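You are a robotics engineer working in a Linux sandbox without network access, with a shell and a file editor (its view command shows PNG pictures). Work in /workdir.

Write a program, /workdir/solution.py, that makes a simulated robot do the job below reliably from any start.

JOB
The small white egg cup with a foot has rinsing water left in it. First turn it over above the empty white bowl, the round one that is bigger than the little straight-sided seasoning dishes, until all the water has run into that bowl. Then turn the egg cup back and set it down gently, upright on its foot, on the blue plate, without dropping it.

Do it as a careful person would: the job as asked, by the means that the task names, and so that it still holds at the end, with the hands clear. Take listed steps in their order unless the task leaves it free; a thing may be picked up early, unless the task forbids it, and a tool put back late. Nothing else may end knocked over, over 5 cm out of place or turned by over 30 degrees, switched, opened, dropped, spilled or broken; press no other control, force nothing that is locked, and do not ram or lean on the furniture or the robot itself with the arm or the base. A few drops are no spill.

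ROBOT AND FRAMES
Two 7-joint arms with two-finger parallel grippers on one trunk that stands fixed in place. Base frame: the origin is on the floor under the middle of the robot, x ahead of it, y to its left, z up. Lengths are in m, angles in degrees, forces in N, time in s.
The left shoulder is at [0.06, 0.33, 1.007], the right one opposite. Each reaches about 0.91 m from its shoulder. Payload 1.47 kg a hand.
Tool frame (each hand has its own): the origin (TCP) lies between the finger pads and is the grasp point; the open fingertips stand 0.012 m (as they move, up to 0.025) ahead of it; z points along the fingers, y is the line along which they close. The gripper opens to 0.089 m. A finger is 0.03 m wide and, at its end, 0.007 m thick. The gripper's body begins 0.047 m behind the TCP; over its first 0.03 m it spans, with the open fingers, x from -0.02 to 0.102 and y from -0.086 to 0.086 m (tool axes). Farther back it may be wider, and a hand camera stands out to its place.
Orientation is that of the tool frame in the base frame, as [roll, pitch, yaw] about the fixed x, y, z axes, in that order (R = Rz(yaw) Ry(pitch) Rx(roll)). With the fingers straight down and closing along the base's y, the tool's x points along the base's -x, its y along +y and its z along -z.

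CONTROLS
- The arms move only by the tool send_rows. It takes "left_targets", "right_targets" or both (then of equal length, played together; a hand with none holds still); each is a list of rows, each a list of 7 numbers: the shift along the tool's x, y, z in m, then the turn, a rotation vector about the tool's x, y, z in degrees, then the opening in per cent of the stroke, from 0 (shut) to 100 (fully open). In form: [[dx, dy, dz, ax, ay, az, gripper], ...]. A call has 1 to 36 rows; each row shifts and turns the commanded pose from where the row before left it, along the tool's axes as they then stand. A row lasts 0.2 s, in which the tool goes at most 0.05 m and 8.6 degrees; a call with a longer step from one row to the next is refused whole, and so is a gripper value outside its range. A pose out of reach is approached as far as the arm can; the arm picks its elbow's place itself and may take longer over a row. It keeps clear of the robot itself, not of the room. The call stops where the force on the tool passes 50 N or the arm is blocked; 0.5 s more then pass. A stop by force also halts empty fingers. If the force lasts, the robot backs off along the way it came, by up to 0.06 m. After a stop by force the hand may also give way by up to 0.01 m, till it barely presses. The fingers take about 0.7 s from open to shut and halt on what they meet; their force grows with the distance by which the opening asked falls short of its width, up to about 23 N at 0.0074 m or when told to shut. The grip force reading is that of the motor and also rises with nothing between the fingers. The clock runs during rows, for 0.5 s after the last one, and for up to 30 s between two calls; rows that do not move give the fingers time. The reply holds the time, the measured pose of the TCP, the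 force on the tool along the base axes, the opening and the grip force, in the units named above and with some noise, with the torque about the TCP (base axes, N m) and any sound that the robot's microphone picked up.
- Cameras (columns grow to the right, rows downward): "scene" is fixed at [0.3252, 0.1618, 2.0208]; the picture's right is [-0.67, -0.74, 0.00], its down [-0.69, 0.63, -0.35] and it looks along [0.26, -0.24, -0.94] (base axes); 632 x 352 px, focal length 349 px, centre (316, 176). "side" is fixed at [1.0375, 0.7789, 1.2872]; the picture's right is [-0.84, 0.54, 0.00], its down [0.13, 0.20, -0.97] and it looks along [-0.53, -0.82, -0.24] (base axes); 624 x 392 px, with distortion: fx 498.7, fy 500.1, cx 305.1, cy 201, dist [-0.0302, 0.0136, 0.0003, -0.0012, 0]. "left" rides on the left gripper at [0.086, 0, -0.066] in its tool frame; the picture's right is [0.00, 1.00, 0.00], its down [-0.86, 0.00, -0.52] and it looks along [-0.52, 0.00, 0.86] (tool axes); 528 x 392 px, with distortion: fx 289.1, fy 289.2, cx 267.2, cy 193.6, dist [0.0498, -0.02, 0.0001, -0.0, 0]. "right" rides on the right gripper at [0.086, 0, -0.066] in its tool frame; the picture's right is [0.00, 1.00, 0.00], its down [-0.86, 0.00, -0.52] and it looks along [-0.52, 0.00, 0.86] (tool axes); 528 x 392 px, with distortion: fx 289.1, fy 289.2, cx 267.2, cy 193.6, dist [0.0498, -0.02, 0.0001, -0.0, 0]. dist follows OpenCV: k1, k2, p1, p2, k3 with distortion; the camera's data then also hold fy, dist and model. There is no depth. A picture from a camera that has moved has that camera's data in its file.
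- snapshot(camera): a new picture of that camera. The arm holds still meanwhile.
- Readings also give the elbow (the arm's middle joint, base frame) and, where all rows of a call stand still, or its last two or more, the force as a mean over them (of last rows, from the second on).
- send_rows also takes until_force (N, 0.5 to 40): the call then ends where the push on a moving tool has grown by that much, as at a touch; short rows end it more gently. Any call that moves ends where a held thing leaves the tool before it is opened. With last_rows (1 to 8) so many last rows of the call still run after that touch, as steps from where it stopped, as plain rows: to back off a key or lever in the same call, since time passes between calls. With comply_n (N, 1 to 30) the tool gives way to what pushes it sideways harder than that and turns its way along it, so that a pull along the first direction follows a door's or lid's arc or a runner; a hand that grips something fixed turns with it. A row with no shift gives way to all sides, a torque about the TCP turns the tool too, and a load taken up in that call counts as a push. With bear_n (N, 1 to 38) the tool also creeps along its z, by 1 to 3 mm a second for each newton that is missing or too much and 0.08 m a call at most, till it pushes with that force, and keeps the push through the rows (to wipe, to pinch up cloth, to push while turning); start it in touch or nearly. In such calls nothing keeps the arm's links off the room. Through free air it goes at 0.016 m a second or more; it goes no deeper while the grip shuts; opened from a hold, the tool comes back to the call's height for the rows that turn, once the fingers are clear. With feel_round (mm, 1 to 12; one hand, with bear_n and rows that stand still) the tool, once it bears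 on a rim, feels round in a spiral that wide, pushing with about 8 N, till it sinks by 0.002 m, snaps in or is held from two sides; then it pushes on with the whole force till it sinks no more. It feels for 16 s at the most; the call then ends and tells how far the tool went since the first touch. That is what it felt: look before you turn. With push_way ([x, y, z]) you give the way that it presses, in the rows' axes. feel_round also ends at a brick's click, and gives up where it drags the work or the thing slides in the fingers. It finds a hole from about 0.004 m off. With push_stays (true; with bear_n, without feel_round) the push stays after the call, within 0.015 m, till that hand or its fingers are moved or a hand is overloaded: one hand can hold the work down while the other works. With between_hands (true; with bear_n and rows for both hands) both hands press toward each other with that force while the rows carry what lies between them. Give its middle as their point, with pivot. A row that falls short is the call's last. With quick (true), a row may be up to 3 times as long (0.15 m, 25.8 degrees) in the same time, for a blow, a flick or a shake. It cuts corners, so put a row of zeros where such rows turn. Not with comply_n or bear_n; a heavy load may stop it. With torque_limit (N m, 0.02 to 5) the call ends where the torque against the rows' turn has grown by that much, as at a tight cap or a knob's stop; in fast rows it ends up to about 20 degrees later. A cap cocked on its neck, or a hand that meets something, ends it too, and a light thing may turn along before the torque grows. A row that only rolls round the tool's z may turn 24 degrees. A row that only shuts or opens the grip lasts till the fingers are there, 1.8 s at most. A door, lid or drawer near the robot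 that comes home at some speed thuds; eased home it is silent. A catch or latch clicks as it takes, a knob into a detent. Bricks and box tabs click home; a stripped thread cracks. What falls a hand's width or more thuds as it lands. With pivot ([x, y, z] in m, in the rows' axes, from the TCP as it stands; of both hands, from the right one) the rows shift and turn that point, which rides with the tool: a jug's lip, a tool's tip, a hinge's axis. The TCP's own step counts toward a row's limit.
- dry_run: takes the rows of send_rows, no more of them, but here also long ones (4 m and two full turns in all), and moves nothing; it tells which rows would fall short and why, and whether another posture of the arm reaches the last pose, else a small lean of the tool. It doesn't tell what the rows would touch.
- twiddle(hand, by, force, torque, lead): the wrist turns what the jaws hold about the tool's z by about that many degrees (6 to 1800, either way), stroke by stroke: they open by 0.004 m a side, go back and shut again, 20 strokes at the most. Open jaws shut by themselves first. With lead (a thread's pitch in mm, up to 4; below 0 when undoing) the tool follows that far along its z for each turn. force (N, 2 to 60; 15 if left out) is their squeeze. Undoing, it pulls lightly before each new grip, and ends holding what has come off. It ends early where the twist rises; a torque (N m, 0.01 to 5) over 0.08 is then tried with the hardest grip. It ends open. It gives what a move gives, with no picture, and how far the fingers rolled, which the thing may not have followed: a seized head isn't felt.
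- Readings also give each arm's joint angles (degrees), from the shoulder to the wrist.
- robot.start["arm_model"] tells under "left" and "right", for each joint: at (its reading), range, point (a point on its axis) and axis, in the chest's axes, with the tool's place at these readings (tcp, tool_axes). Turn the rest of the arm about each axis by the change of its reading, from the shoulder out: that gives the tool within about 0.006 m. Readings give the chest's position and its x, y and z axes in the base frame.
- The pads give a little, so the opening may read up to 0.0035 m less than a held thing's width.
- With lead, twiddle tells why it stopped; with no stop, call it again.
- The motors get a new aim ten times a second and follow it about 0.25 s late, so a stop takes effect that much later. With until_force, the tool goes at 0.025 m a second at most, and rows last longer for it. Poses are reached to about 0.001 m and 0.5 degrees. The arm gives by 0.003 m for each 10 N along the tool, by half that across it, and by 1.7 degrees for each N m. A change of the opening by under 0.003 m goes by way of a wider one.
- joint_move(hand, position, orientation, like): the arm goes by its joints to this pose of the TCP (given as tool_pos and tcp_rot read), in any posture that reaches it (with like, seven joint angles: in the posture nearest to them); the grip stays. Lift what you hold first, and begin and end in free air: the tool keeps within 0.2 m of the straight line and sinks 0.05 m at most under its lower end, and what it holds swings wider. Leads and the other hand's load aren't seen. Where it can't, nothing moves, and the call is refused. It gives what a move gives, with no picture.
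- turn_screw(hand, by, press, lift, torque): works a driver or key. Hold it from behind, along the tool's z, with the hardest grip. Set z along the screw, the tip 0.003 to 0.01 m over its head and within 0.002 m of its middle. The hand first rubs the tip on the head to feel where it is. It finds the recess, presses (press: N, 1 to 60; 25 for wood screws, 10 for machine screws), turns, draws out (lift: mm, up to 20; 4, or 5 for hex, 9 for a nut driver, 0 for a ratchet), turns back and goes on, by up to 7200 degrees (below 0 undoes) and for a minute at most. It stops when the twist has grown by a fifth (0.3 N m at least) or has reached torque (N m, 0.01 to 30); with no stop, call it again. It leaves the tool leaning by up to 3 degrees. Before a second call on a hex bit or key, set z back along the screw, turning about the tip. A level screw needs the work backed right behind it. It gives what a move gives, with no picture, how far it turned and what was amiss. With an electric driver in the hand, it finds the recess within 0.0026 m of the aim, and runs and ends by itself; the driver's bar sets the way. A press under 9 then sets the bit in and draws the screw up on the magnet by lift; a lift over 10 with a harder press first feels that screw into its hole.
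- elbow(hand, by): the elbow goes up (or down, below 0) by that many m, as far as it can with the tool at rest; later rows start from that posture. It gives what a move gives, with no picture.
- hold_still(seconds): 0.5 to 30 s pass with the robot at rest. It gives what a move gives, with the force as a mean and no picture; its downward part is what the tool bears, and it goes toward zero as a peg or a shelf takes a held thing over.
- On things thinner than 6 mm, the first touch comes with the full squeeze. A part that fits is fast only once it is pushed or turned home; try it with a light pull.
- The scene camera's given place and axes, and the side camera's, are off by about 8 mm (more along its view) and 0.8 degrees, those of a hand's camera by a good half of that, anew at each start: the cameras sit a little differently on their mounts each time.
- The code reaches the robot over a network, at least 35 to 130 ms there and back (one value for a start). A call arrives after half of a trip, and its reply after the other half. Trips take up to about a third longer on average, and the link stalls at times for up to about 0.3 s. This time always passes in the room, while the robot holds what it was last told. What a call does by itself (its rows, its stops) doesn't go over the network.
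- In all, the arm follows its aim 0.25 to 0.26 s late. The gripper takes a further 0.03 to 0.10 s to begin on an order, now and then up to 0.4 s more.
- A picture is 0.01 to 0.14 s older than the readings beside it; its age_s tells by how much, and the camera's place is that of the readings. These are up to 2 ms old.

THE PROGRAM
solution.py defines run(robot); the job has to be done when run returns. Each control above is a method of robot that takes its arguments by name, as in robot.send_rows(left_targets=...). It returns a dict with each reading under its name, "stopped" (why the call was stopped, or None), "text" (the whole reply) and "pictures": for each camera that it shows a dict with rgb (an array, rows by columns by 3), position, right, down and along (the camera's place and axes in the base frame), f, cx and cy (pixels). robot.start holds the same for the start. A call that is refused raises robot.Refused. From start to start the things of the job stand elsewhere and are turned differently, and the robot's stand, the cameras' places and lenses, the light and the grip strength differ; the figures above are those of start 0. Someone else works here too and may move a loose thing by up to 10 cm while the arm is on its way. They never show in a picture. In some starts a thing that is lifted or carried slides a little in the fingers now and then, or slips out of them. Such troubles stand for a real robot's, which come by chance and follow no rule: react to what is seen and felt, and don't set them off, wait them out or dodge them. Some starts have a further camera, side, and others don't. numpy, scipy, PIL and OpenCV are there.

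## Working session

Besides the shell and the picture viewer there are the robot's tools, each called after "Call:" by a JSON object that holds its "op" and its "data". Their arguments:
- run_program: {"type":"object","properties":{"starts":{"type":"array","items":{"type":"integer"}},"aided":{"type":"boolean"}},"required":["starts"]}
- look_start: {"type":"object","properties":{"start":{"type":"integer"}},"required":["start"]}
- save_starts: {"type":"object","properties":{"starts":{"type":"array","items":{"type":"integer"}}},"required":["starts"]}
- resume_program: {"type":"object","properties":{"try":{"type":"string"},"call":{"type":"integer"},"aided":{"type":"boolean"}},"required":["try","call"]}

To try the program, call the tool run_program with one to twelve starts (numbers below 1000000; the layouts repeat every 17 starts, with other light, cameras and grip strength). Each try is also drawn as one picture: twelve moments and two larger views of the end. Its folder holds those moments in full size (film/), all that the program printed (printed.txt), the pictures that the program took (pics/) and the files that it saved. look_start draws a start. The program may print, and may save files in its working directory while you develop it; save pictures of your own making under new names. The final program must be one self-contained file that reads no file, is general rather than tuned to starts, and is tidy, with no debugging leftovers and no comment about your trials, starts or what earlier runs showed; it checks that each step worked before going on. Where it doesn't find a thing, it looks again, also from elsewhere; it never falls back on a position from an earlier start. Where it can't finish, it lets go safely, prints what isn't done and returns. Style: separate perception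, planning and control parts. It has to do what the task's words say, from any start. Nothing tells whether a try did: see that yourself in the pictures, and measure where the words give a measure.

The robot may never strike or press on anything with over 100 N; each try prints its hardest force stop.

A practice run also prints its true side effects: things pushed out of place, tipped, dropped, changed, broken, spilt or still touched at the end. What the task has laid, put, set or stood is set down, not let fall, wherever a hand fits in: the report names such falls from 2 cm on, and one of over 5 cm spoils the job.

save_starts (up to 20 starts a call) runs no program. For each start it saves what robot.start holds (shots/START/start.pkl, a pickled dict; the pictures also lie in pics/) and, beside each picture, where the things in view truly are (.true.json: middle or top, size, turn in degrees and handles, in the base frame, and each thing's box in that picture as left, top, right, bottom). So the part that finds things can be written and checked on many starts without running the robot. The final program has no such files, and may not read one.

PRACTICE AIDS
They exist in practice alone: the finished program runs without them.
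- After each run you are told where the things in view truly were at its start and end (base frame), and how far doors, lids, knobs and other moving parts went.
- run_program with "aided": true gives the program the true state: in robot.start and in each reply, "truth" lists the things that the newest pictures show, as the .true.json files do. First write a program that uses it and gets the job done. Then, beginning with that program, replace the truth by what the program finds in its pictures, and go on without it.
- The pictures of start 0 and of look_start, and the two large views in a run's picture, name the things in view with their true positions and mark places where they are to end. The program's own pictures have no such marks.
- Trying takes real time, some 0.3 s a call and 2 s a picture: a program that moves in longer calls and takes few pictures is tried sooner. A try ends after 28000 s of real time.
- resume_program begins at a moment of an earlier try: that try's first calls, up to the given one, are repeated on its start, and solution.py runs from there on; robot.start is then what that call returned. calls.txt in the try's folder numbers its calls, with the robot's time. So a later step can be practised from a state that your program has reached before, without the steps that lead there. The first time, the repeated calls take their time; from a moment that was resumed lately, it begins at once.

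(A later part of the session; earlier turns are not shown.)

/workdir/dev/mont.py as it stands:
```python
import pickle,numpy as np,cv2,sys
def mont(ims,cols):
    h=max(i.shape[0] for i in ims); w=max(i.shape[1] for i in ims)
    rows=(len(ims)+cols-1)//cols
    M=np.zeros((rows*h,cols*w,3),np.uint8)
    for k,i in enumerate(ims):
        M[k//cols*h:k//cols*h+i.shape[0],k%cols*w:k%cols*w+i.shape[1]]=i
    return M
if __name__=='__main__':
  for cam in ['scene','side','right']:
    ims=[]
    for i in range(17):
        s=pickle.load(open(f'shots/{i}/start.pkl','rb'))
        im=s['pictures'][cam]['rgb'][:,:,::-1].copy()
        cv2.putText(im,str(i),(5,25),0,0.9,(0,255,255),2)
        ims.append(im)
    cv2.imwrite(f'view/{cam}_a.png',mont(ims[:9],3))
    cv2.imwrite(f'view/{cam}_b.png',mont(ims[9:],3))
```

View /workdir/view/scene_a.png

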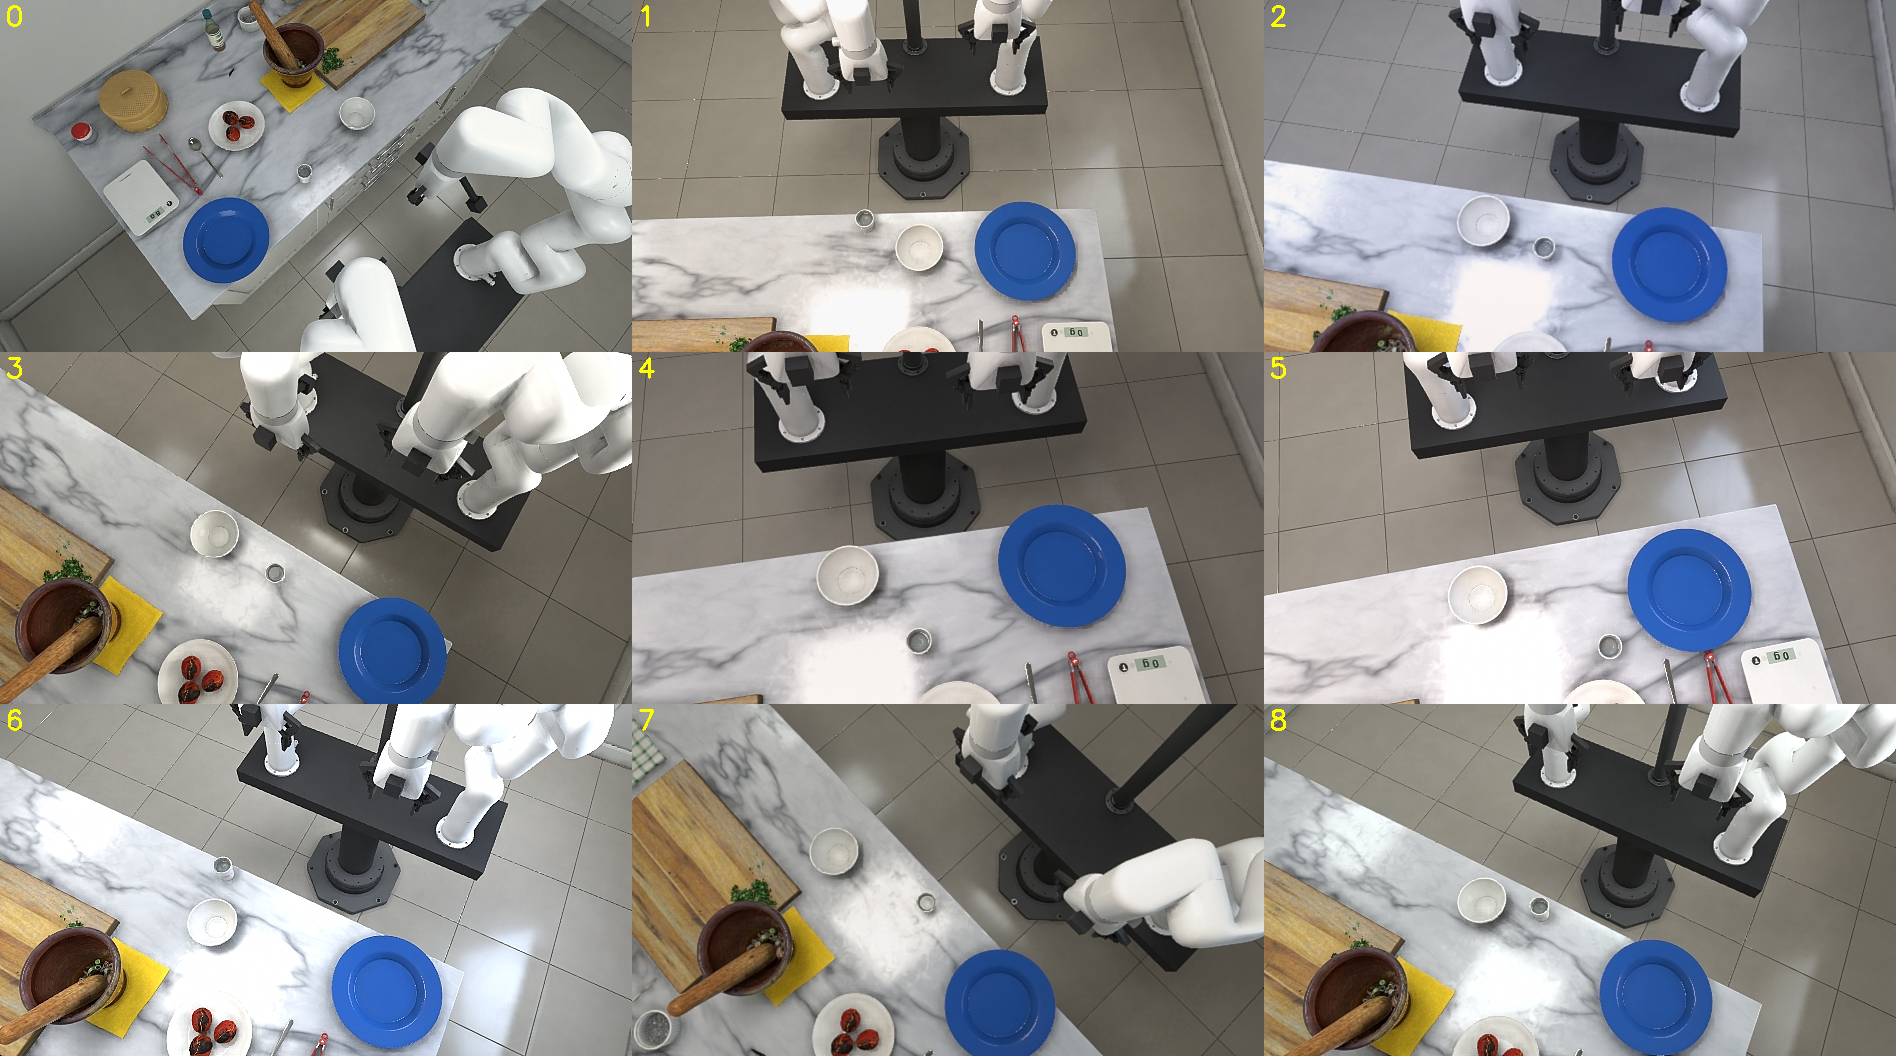

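View /workdir/view/scene_b.png

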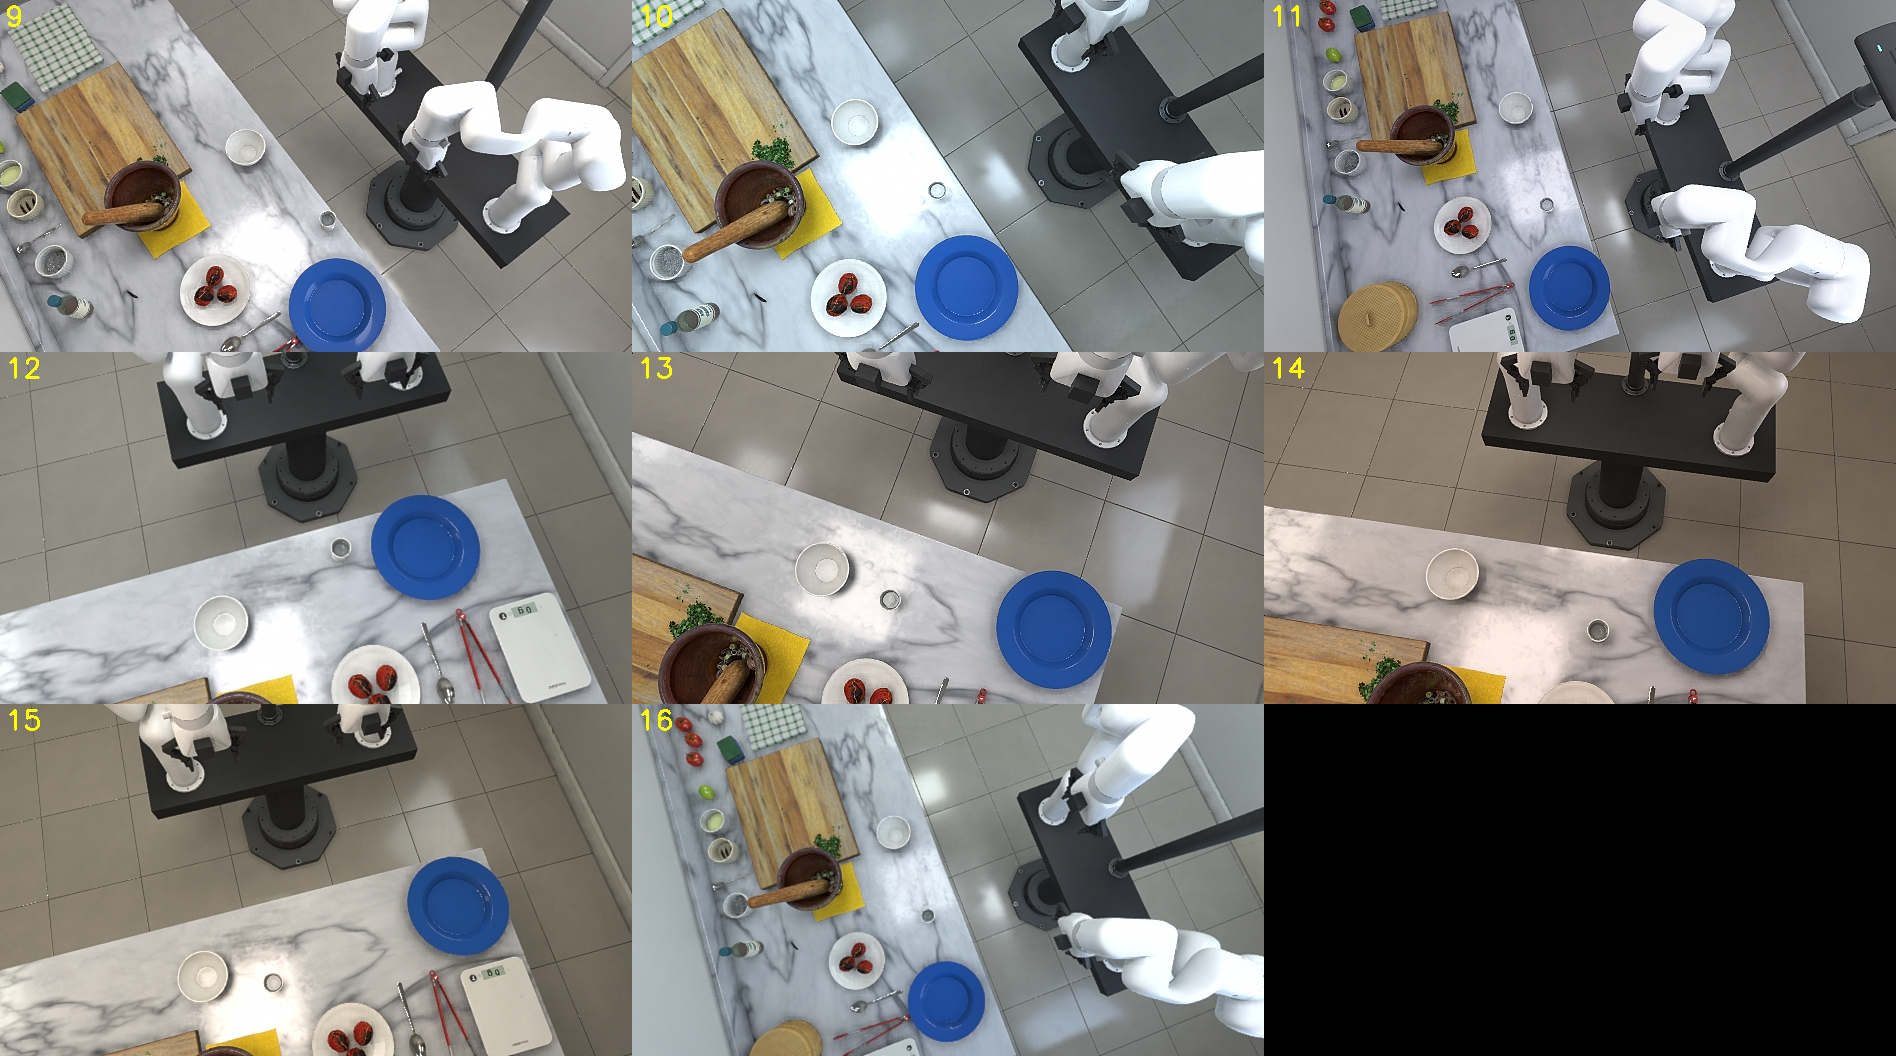

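View /workdir/view/right_a.png

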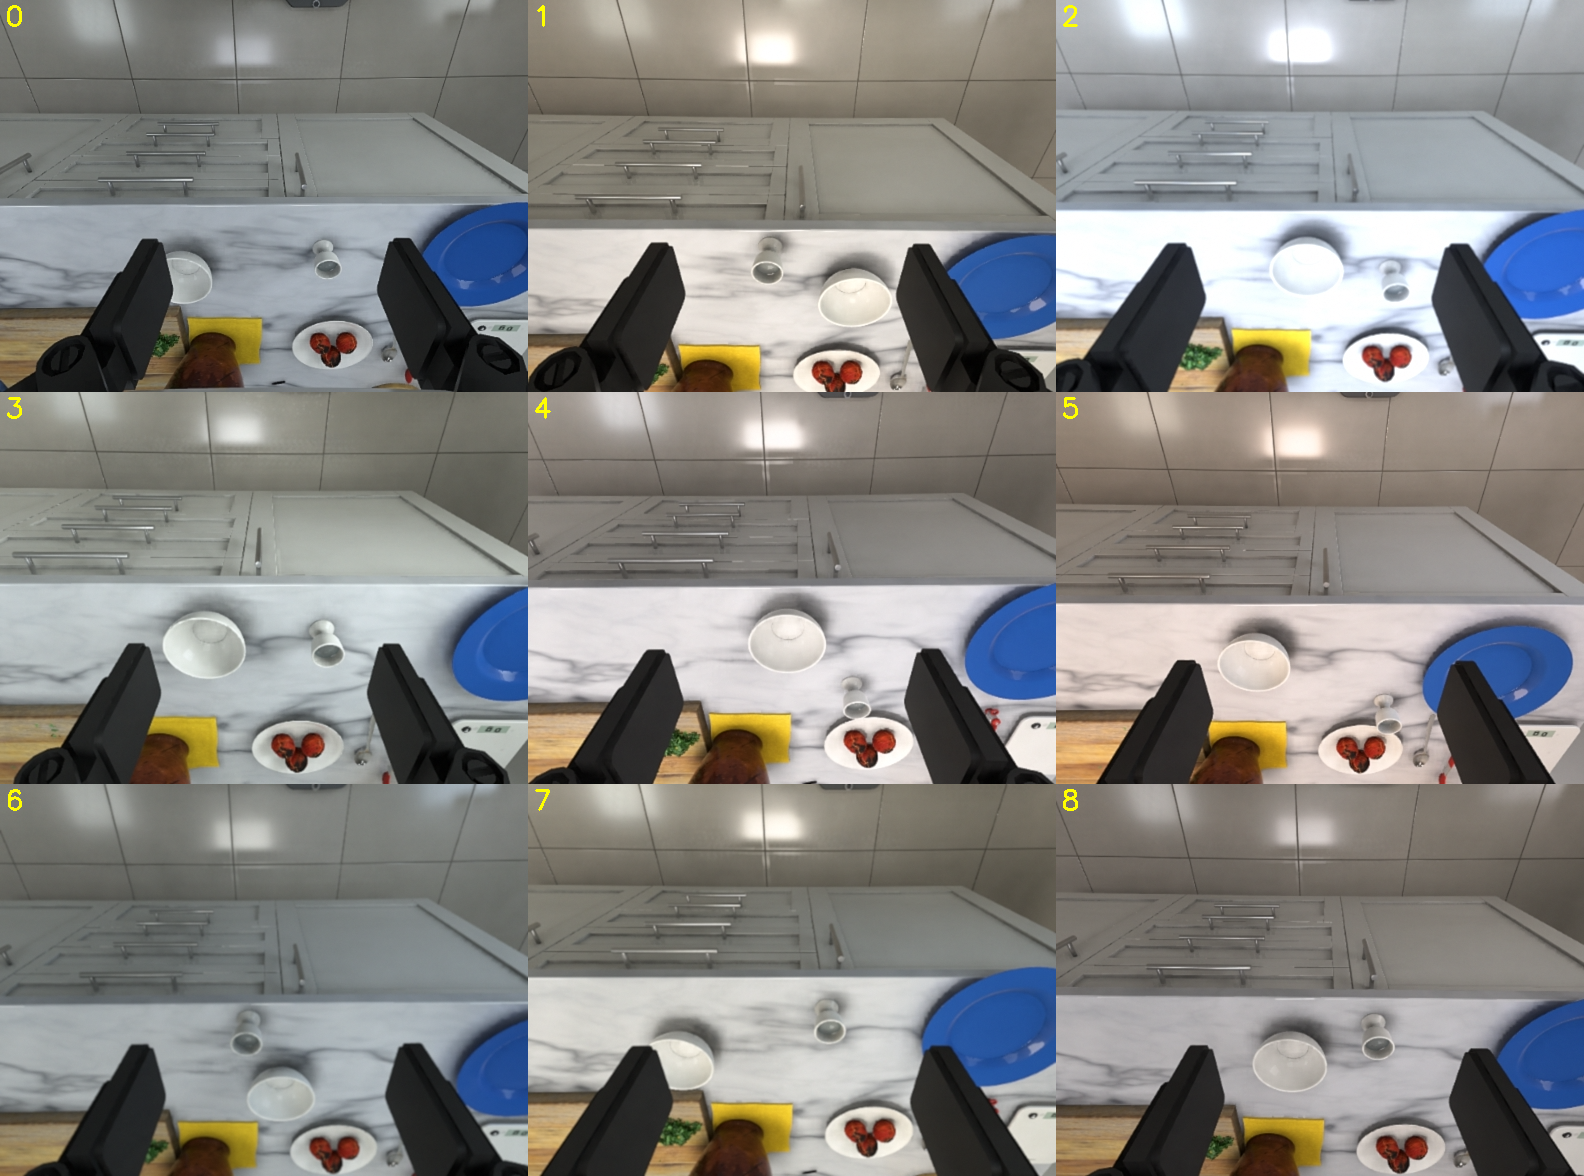

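View /workdir/view/side_a.png

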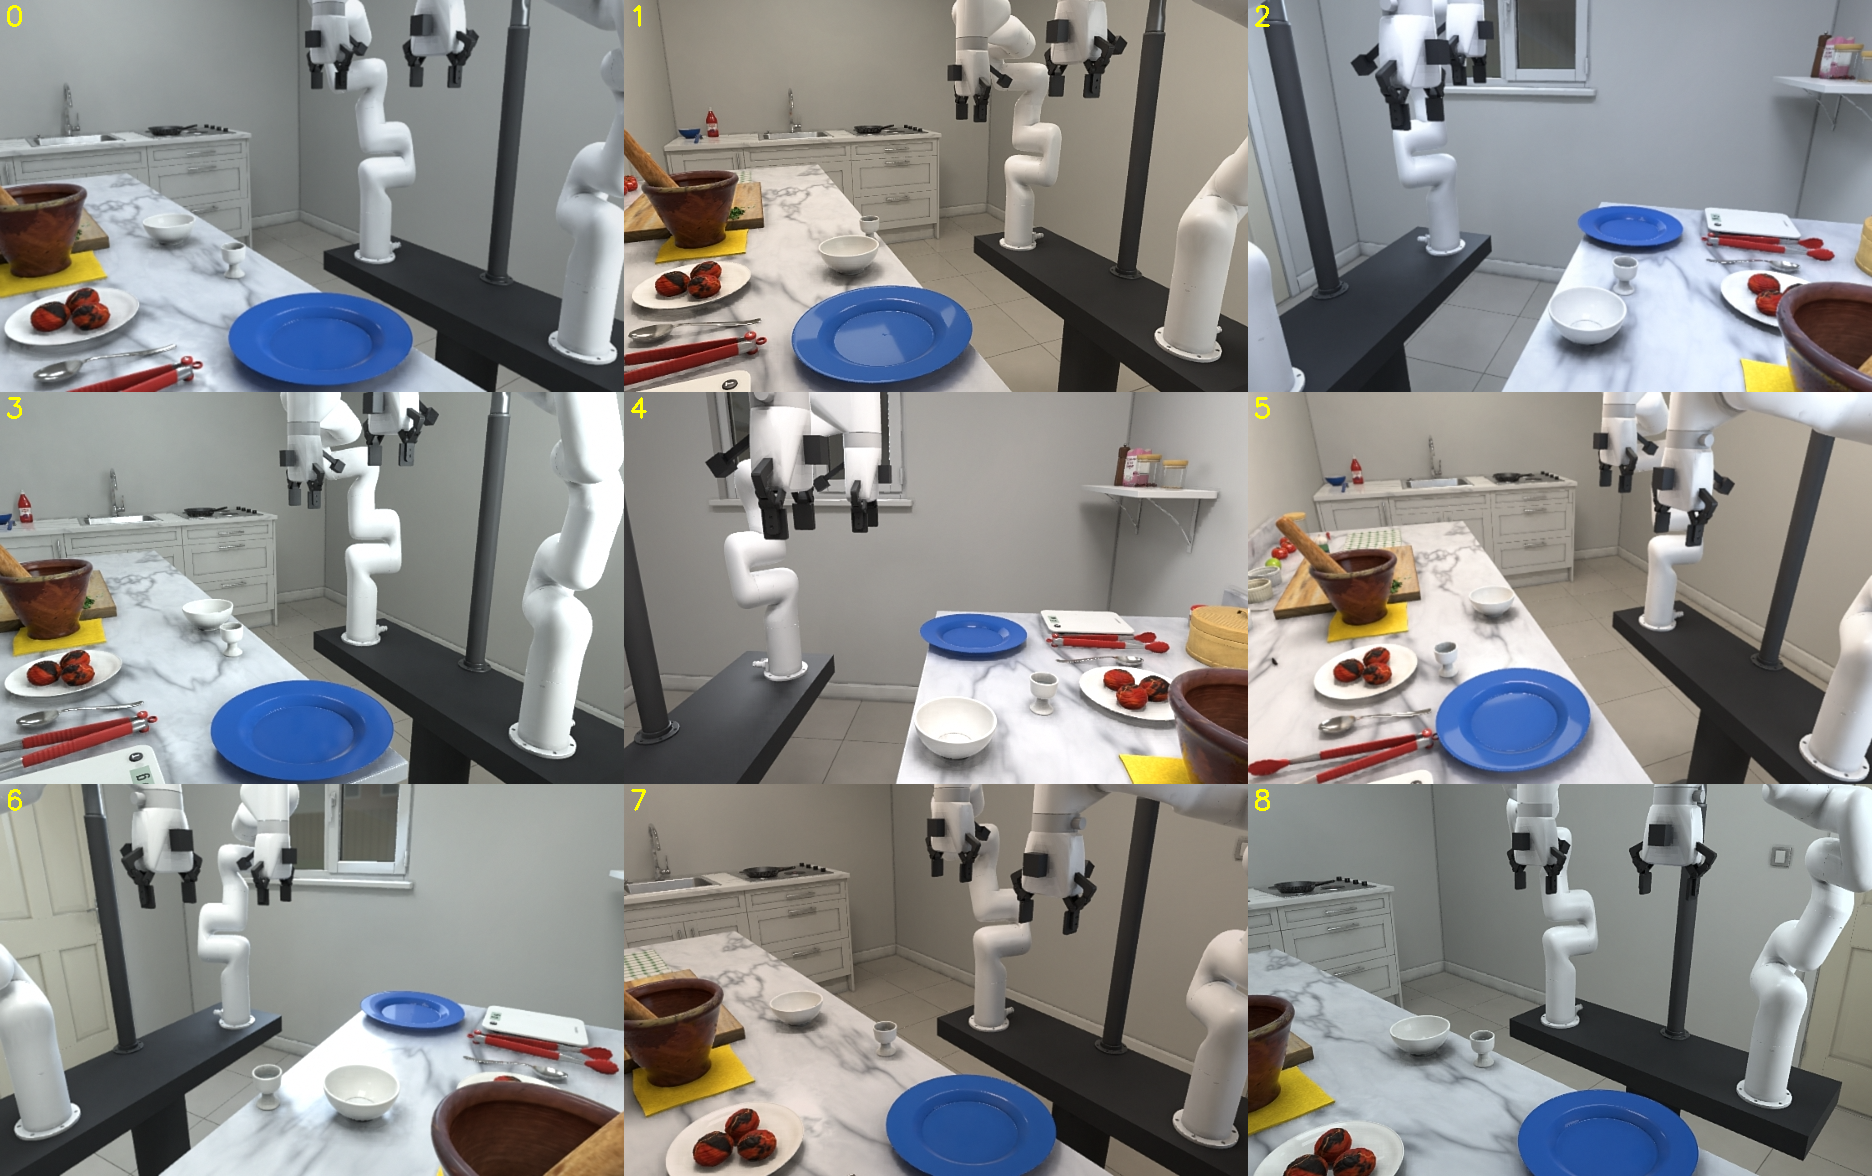

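```bash
cd /workdir; python3 -c "
import pickle,numpy as np,cv2,sys
sys.path.insert(0,'dev')
from mont import mont
ims=[]
for i,(x,y,w,h) in [(2,(80,0,200,150)),(4,(70,0,200,150)),(8,(260,0,200,150)),(6,(110,0,200,150))]:
    s=pickle.load(open(f'shots/{i}/start.pkl','rb'))
    im=s['pictures']['side']['rgb'][y:y+h,x:x+w,::-1]
    ims.append(cv2.resize(im,None,fx=3,fy=3,interpolation=cv2.INTER_CUBIC))
for i,(x,y,w,h) in [(4,(380,270,80,60)),(6,(230,272,80,60))]:
    s=pickle.load(open(f'shots/{i}/start.pkl','rb'))
    im=s['pictures']['side']['rgb'][y:y+h,x:x+w,::-1]
    ims.append(cv2.resize(im,None,fx=7.5,fy=7.5,interpolation=cv2.INTER_CUBIC))
cv2.imwrite('view/z.png',mont(ims,3))
"
```

```text
(no output)
```

View /workdir/view/z.png

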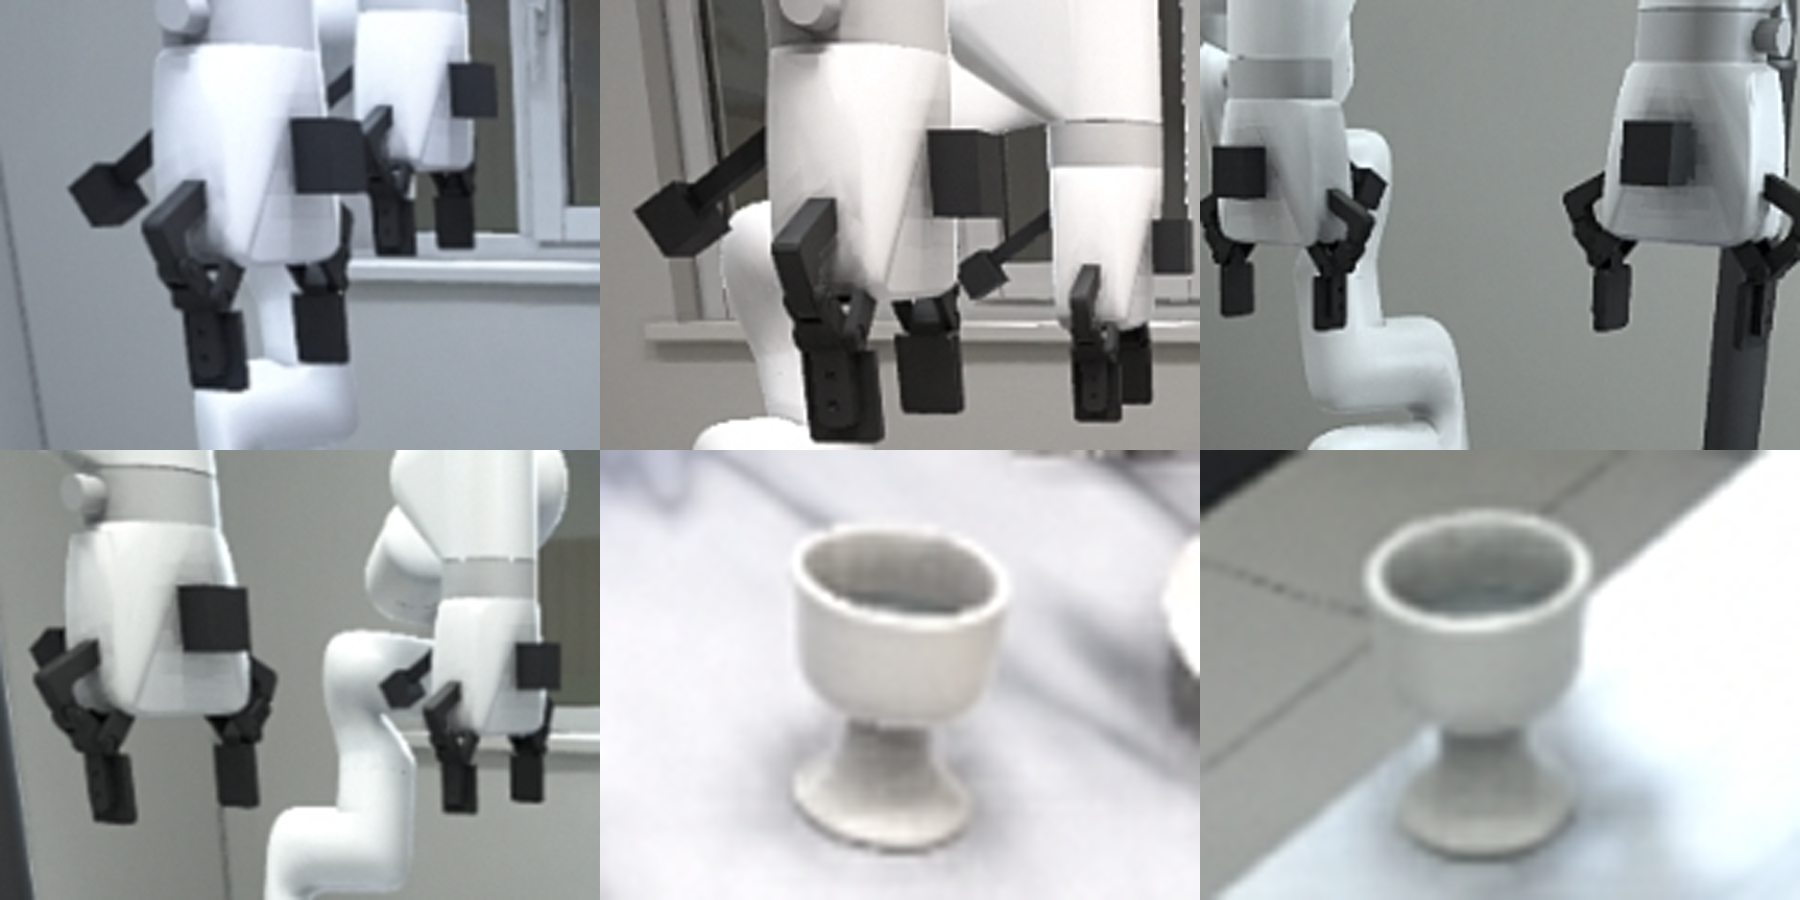

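```bash
cd /workdir; cat > dev/lib.py <<'E'
import pickle,json,numpy as np,cv2
from scipy.spatial.transform import Rotation as Rot
def load(i): return pickle.load(open(f'/workdir/shots/{i}/start.pkl','rb'))
def truth(i):
    t={}
    for c in ['scene','side','left','right']:
        try:
            for th in json.load(open(f'/workdir/shots/{i}/pics/000_{c}.true.json'))['things']: t[th['name']]=np.array(th['centre'])
        except FileNotFoundError: pass
    return t
def proj(p,P):
    P=np.asarray(P,float)-np.asarray(p['position'])
    z=P@np.asarray(p['along']);x=P@np.asarray(p['right'])/z;y=P@np.asarray(p['down'])/z
    k1,k2,p1,p2,k3=p.get('dist',np.zeros(5));r=x*x+y*y;g=1+k1*r+k2*r*r+k3*r**3
    return np.stack([p['cx']+p['f']*(x*g+2*p1*x*y+p2*(r+2*x*x)),p['cy']+p.get('fy',p['f'])*(y*g+p1*(r+2*y*y)+2*p2*x*y)],-1)
def pose(s,h): return np.array(s[h+'_tool_pos']),Rot.from_euler('xyz',s[h+'_tcp_rot'],degrees=True).as_matrix()
E
python3 -c "
import sys;sys.path.insert(0,'dev')
from lib import *
from mont import mont
ims=[]
for i,h,(x,y,w,hh) in [(2,'right',(80,0,140,150)),(4,'right',(70,0,160,160))]:
    s=load(i);p=s['pictures']['side'];k=6
    im=cv2.resize(p['rgb'][y:y+hh,x:x+w,::-1],None,fx=k,fy=k,interpolation=cv2.INTER_CUBIC)
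    t,R=pose(s,h)
    for a in np.arange(-0.08,0.121,0.02):
        for b in np.arange(-0.18,0.021,0.02):
            u=(proj(p,t+R@[a,0,b])-[x,y]+.5)*k
            cv2.circle(im,tuple(int(v) for v in u),3,(0,0,255) if abs(a)<1e-6 or abs(b)<1e-6 else (0,255,0),-1)
    u=(proj(p,t+R@[0.086,0,-0.066])-[x,y]+.5)*k
    cv2.circle(im,tuple(int(v) for v in u),5,(255,255,0),-1)
    ims.append(im)
cv2.imwrite('view/z.png',mont(ims,2))
"
```

```text
(no output)
```

View /workdir/view/z.png

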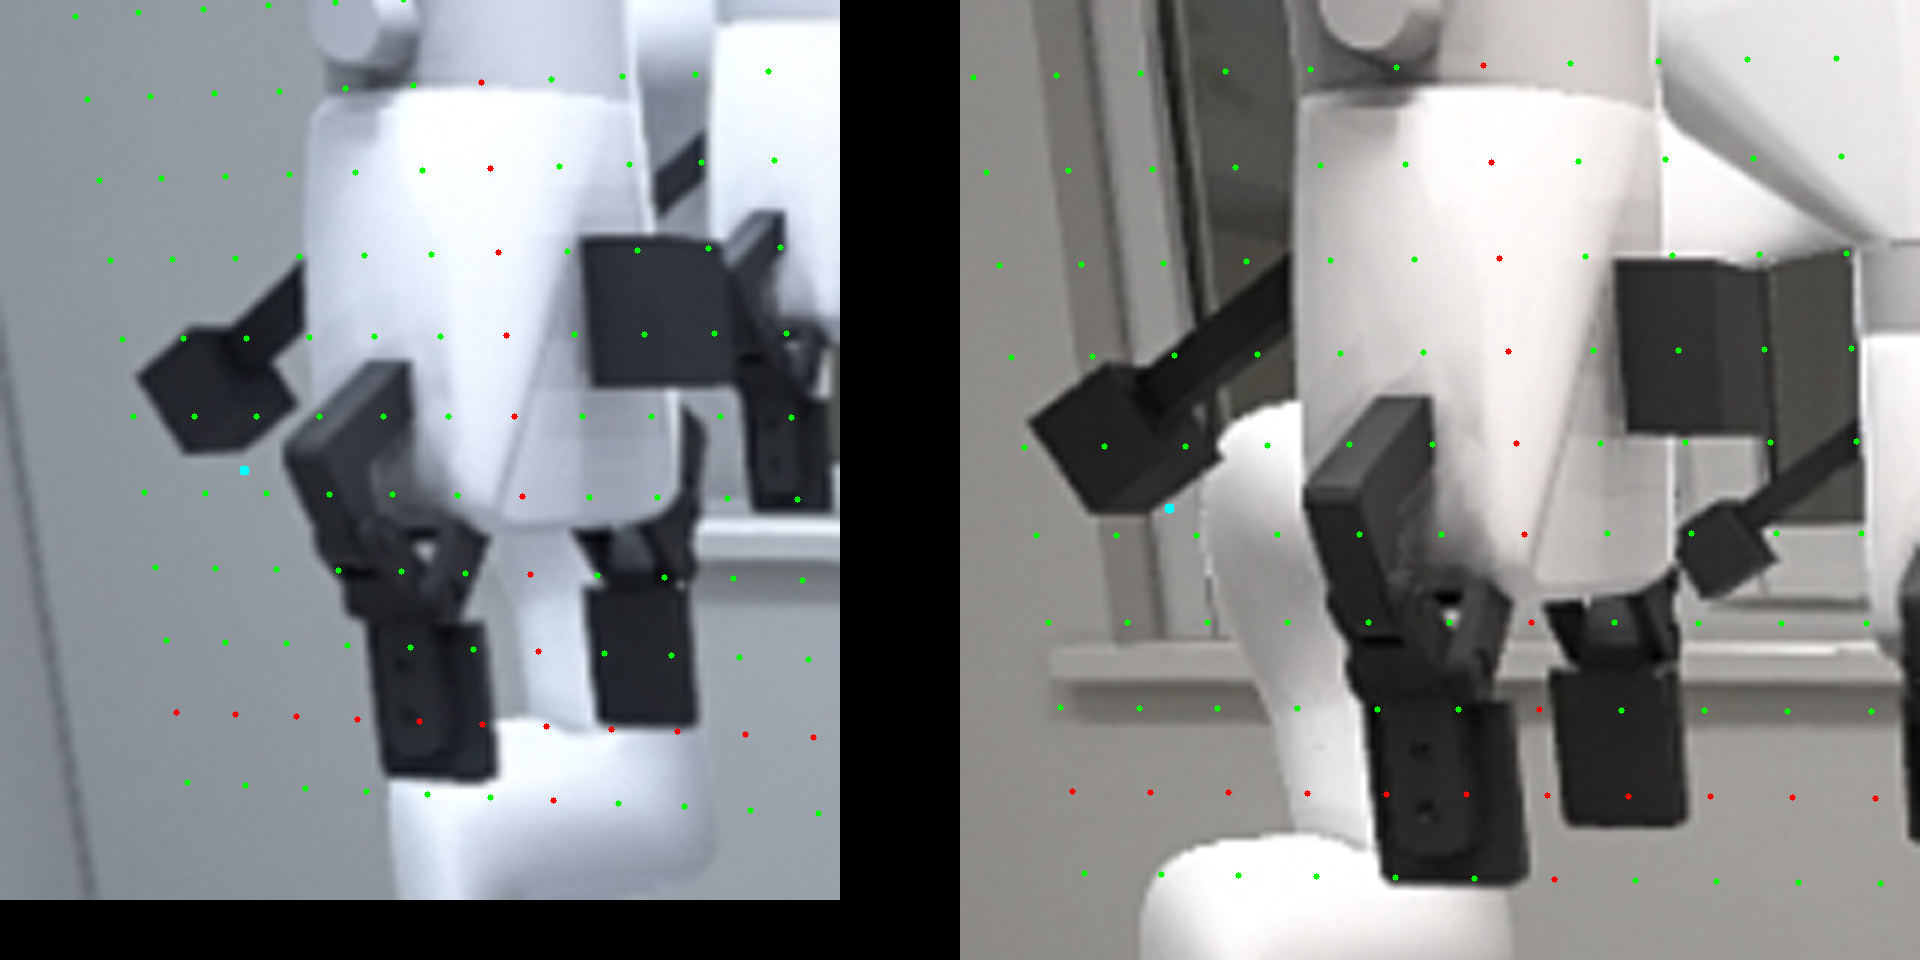

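```bash
cd /workdir; cat > solution.py <<'E'
import numpy as np, pickle
from scipy.spatial.transform import Rotation as Rot

def orient(yaw,pitch,roll=0):
    base=np.array([[0,0,1],[0,-1,0],[1,0,0]],float)
    return Rot.from_euler('ZYX',[yaw,pitch,roll],degrees=True).as_matrix()@base

class Arm:
    def __init__(s,robot,hand): s.robot=robot;s.hand=hand;s.r=robot.start;s.grip=100
    def pose(s): return np.array(s.r[s.hand+'_tool_pos']),Rot.from_euler('xyz',s.r[s.hand+'_tcp_rot'],degrees=True).as_matrix()
    def rows(s,poses,step=0.03,turn=8):
        p,R=s.pose();rows=[]
        for q,Q in poses:
            rv=Rot.from_matrix(R.T@Q).as_rotvec()
            n=max(1,int(np.ceil(max(np.linalg.norm(q-p)/step,np.degrees(np.linalg.norm(rv))/turn))))
            d=(q-p)/n
            for k in range(n):
                rows.append([*map(float,R.T@d),*map(float,np.degrees(rv/n)),s.grip]);R=R@Rot.from_rotvec(rv/n).as_matrix()
            p=q
        return rows
    def go(s,poses,step=0.03,turn=8,**kw):
        rows=s.rows(poses,step,turn)
        for i in range(0,len(rows),36):
            s.r=s.robot.send_rows(**{s.hand+'_targets':rows[i:i+36]},**kw)
        print(s.r['text'],list(s.r.get('pictures',{})),'\n')
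log=[]
def snap(robot,c,tag):
    r=robot.snapshot(camera=c);log.append((tag,c,r));return r
def run(robot):
    T={t['name']:np.array(t['centre']) for t in robot.start['truth']}
    print(robot.start['truth'])
    cup,bowl,plate=T['egg cup'],T['dip bowl'],T['dinner plate']
    L=Arm(robot,'left');A=Arm(robot,'right')
    r=robot.joint_move(hand='left',position=[0.35,0.45,1.2],orientation=[180,0,180]);print(r['text'])
    yawto=lambda p:np.degrees(np.arctan2(p[1]+0.33,p[0]-0.06))
    yaw=yawto(cup);R=orient(yaw,27);f=np.array([np.cos(np.radians(yaw)),np.sin(np.radians(yaw)),0]);Z=np.array([0,0,1.])
    g=np.array([cup[0],cup[1],0.945])
    A.r=robot.joint_move(hand='right',position=list(g-0.12*f+0.15*Z),orientation=list(Rot.from_matrix(R).as_euler('xyz',degrees=True)),like=[yaw,-20,0,40,0,0,0])
    print(A.r['text'])
    r=snap(robot,'right','far');print(r['text'],r.keys())
    d=robot.dry_run(right_targets=A.rows([(g,R),(g+[0.3,0.3,0],R),(g,orient(yaw,27,120)),(g,orient(yaw,27,200))],1,180));print(d)
    A.go([(g-0.07*R[:,2],R)]);snap(robot,'right','pre');snap(robot,'side','pre')
    A.go([(g,R)],0.015);snap(robot,'right','at');snap(robot,'side','at')
    A.grip=0;A.go([(g,R)]);snap(robot,'right','shut')
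    A.go([(g+0.09*Z,R)],0.012);snap(robot,'right','lift')
    yaw=yawto(bowl);b=np.array([bowl[0],bowl[1],1.035])
    A.go([(b,orient(yaw,27))],0.015,3);snap(robot,'right','bowl');snap(robot,'scene','bowl')
    for roll,pit,z in [(30,27,1.025),(60,27,1.02),(90,27,1.02),(120,27,1.025),(150,15,1.06),(172,0,1.09)]:
        b[2]=z
        A.go([(b.copy(),orient(yaw,pit,roll))],0.01,3);snap(robot,'right',f'r{roll}');snap(robot,'side',f'r{roll}')
    robot.hold_still(seconds=2)
    A.go([(b,orient(yaw,15,90)),(b-0.04*Z,orient(yaw,27,0))]);snap(robot,'right','back')
    yaw=yawto(plate);R=orient(yaw,27);p=np.array([plate[0],plate[1],0.954])
    A.go([(p+0.09*Z,R)],0.025,5);snap(robot,'right','plate');snap(robot,'scene','plate')
    A.go([(p+0.012*Z,R)],0.015);snap(robot,'side','plate')
    A.go([(p-0.006*Z,R)],0.002,until_force=2.5);snap(robot,'right','down')
    A.grip=100;A.go([A.pose()]);snap(robot,'right','open')
    A.go([(p-0.1*R[:,2],R)],0.015);snap(robot,'right','away');snap(robot,'side','away')
    pickle.dump(log,open('log.pkl','wb'))
E
```

```text
(no output)
```

Call:
{"op": "run_program", "data": {"starts": [0], "aided": true}}

```text
start 0: the program ran to its end; ended at 56 s after 52 calls; force stops 0; side effects: none; picture: runs/002_start0/film.png
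truly, at the start (base frame, m): egg cup middle [0.654, -0.078, 0.931], turned 21.0 degrees; dip bowl middle [0.692, -0.36, 0.927], turned 20.0 degrees; dinner plate middle [0.665, 0.244, 0.912], turned -167.0 degrees
truly, at the end (base frame, m): egg cup middle [0.677, 0.063, 0.931], turned 27.0 degrees; dip bowl middle [0.692, -0.36, 0.927], turned 20.0 degrees; dinner plate middle [0.665, 0.244, 0.912], turned -167.0 degrees; roasted tomato middle [0.94, 0.002, 0.925], turned -20.0 degrees; roasted tomato middle [0.942, -0.062, 0.925], turned 35.0 degrees; side plate middle [0.96, -0.03, 0.91], turned -90.0 degrees; spoon middle [0.94, 0.125, 0.909], turned -2.0 degrees; kitchen scale tare button middle [0.884, 0.31, 0.919], slid to -0.0 (shut 0.0, open 0.002); roasted tomato middle [0.995, -0.03, 0.926], turned -160.0 degrees; tongs middle [0.986, 0.235, 0.915], turned 2.0 degrees; kitchen scale middle [0.97, 0.365, 0.909], turned -90.0 degrees
truly, parts that move: top drawer slides from 0 (shut) to 475 (open) mm: 0 at the start, 0 to 0 on the way, 0 at the end; second drawer slides from 0 (shut) to 475 (open) mm: 0 at the start, 0 to 0 on the way, 0 at the end; kitchen scale tare button slides from 0 (shut) to 2 (open) mm: -0 at the start, -0 to -0 on the way, -0 at the end
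.2, -165.1]
left_elbow: [-0.0063, 0.5036, 1.2403]
right_tool_pos: [0.6758, 0.0639, 1.0401]
right_tcp_rot: [-178.4, -62.9, 28.1]
right_wrist_force: [0.6, 0.0, -0.9]
right_ft_torque: [0.0, -0.02, 0.01]
right_finger_gap: 0.0494
right_finger_force: 22.4
right_joint angles: [175.3, -61.3, -94.3, 83.8, 63.0, -52.9, -110.7]
right_elbow: [0.3209, -0.2982, 1.1425]
right hand out of reach, approached as far as the arm can: row 4 (row 4: joint 1 at its end (1 is at the shoulder); short by 0.004 m and 0.0 degrees)
right joints allow a turn about the tool's z of: [290.0, -60.0]
chest position: [-0.0001, 0.0001, 1.0071]
chest axes: [[1.0, 0.0, 0.0], [0.0, 1.0, 0.0], [0.0, 0.0, 1.0]] [] 

time_s: 55.0
left_tool_pos: [0.3501, 0.449, 1.2]
left_tcp_rot: [-179.8, 0.1, 179.9]
left_wrist_force: [0.2, 0.3, 0.5]
left_mean force: [0.0, 0.08, -0.43]
left_ft_torque: [0.0, -0.01, -0.03]
left_finger_gap: 0.0887
left_finger_force: 0.0
left_joint angles: [58.9, -46.0, -39.6, 99.8, -30.3, 115.2, -165.1]
left_elbow: [-0.0063, 0.5036, 1.2403]
right_tool_pos: [0.676, 0.0639, 1.0403]
right_tcp_rot: [-178.5, -63.0, 28.2]
right_wrist_force: [0.1, -0.4, 0.1]
right_mean force: [-0.12, 0.01, 0.02]
right_ft_torque: [-0.02, -0.01, -0.03]
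right_finger_gap: 0.089
right_finger_force: 0.0
right_joint angles: [175.3, -61.3, -94.3, 83.8, 63.0, -52.9, -110.7]
right_elbow: [0.3209, -0.2982, 1.1425]
right joints allow a turn about the tool's z of: [290.0, -60.0]
chest position: [-0.0001, 0.0001, 1.0071]
chest axes: [[1.0, 0.0, 0.0], [0.0, 1.0, 0.0], [0.0, 0.0, 1.0]]
heard: thud [] 

time_s: 56.0
left_tool_pos: [0.3501, 0.449, 1.2]
left_tcp_rot: [-179.8, 0.1, 179.9]
left_wrist_force: [0.1, -0.8, 0.8]
left_ft_torque: [-0.03, 0.02, -0.01]
left_finger_gap: 0.0887
left_finger_force: 0.1
left_joint angles: [58.9, -46.0, -39.6, 99.8, -30.3, 115.2, -165.1]
left_elbow: [-0.0063, 0.5036, 1.2403]
right_tool_pos: [0.6751, 0.0659, 1.0392]
right_tcp_rot: [-178.4, -63.0, 28.6]
right_wrist_force: [-1.1, -0.7, 0.8]
right_ft_torque: [-0.02, 0.0, -0.02]
right_finger_gap: 0.089
right_finger_force: 0.0
right_joint angles: [175.3, -61.4, -94.3, 83.9, 63.1, -52.5, -111.0]
right_elbow: [0.3248, -0.298, 1.1426]
right hand out of reach, approached as far as the arm can: row 1 (row 1: joint 1 at its end (1 is at the shoulder); short by 0.012 m and 1.0 degrees)
right joints allow a turn about the tool's z of: [290.0, -60.0]
chest position: [-0.0001, 0.0001, 1.0071]
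chest axes: [[1.0, 0.0, 0.0], [0.0, 1.0, 0.0], [0.0, 0.0, 1.0]] []
```

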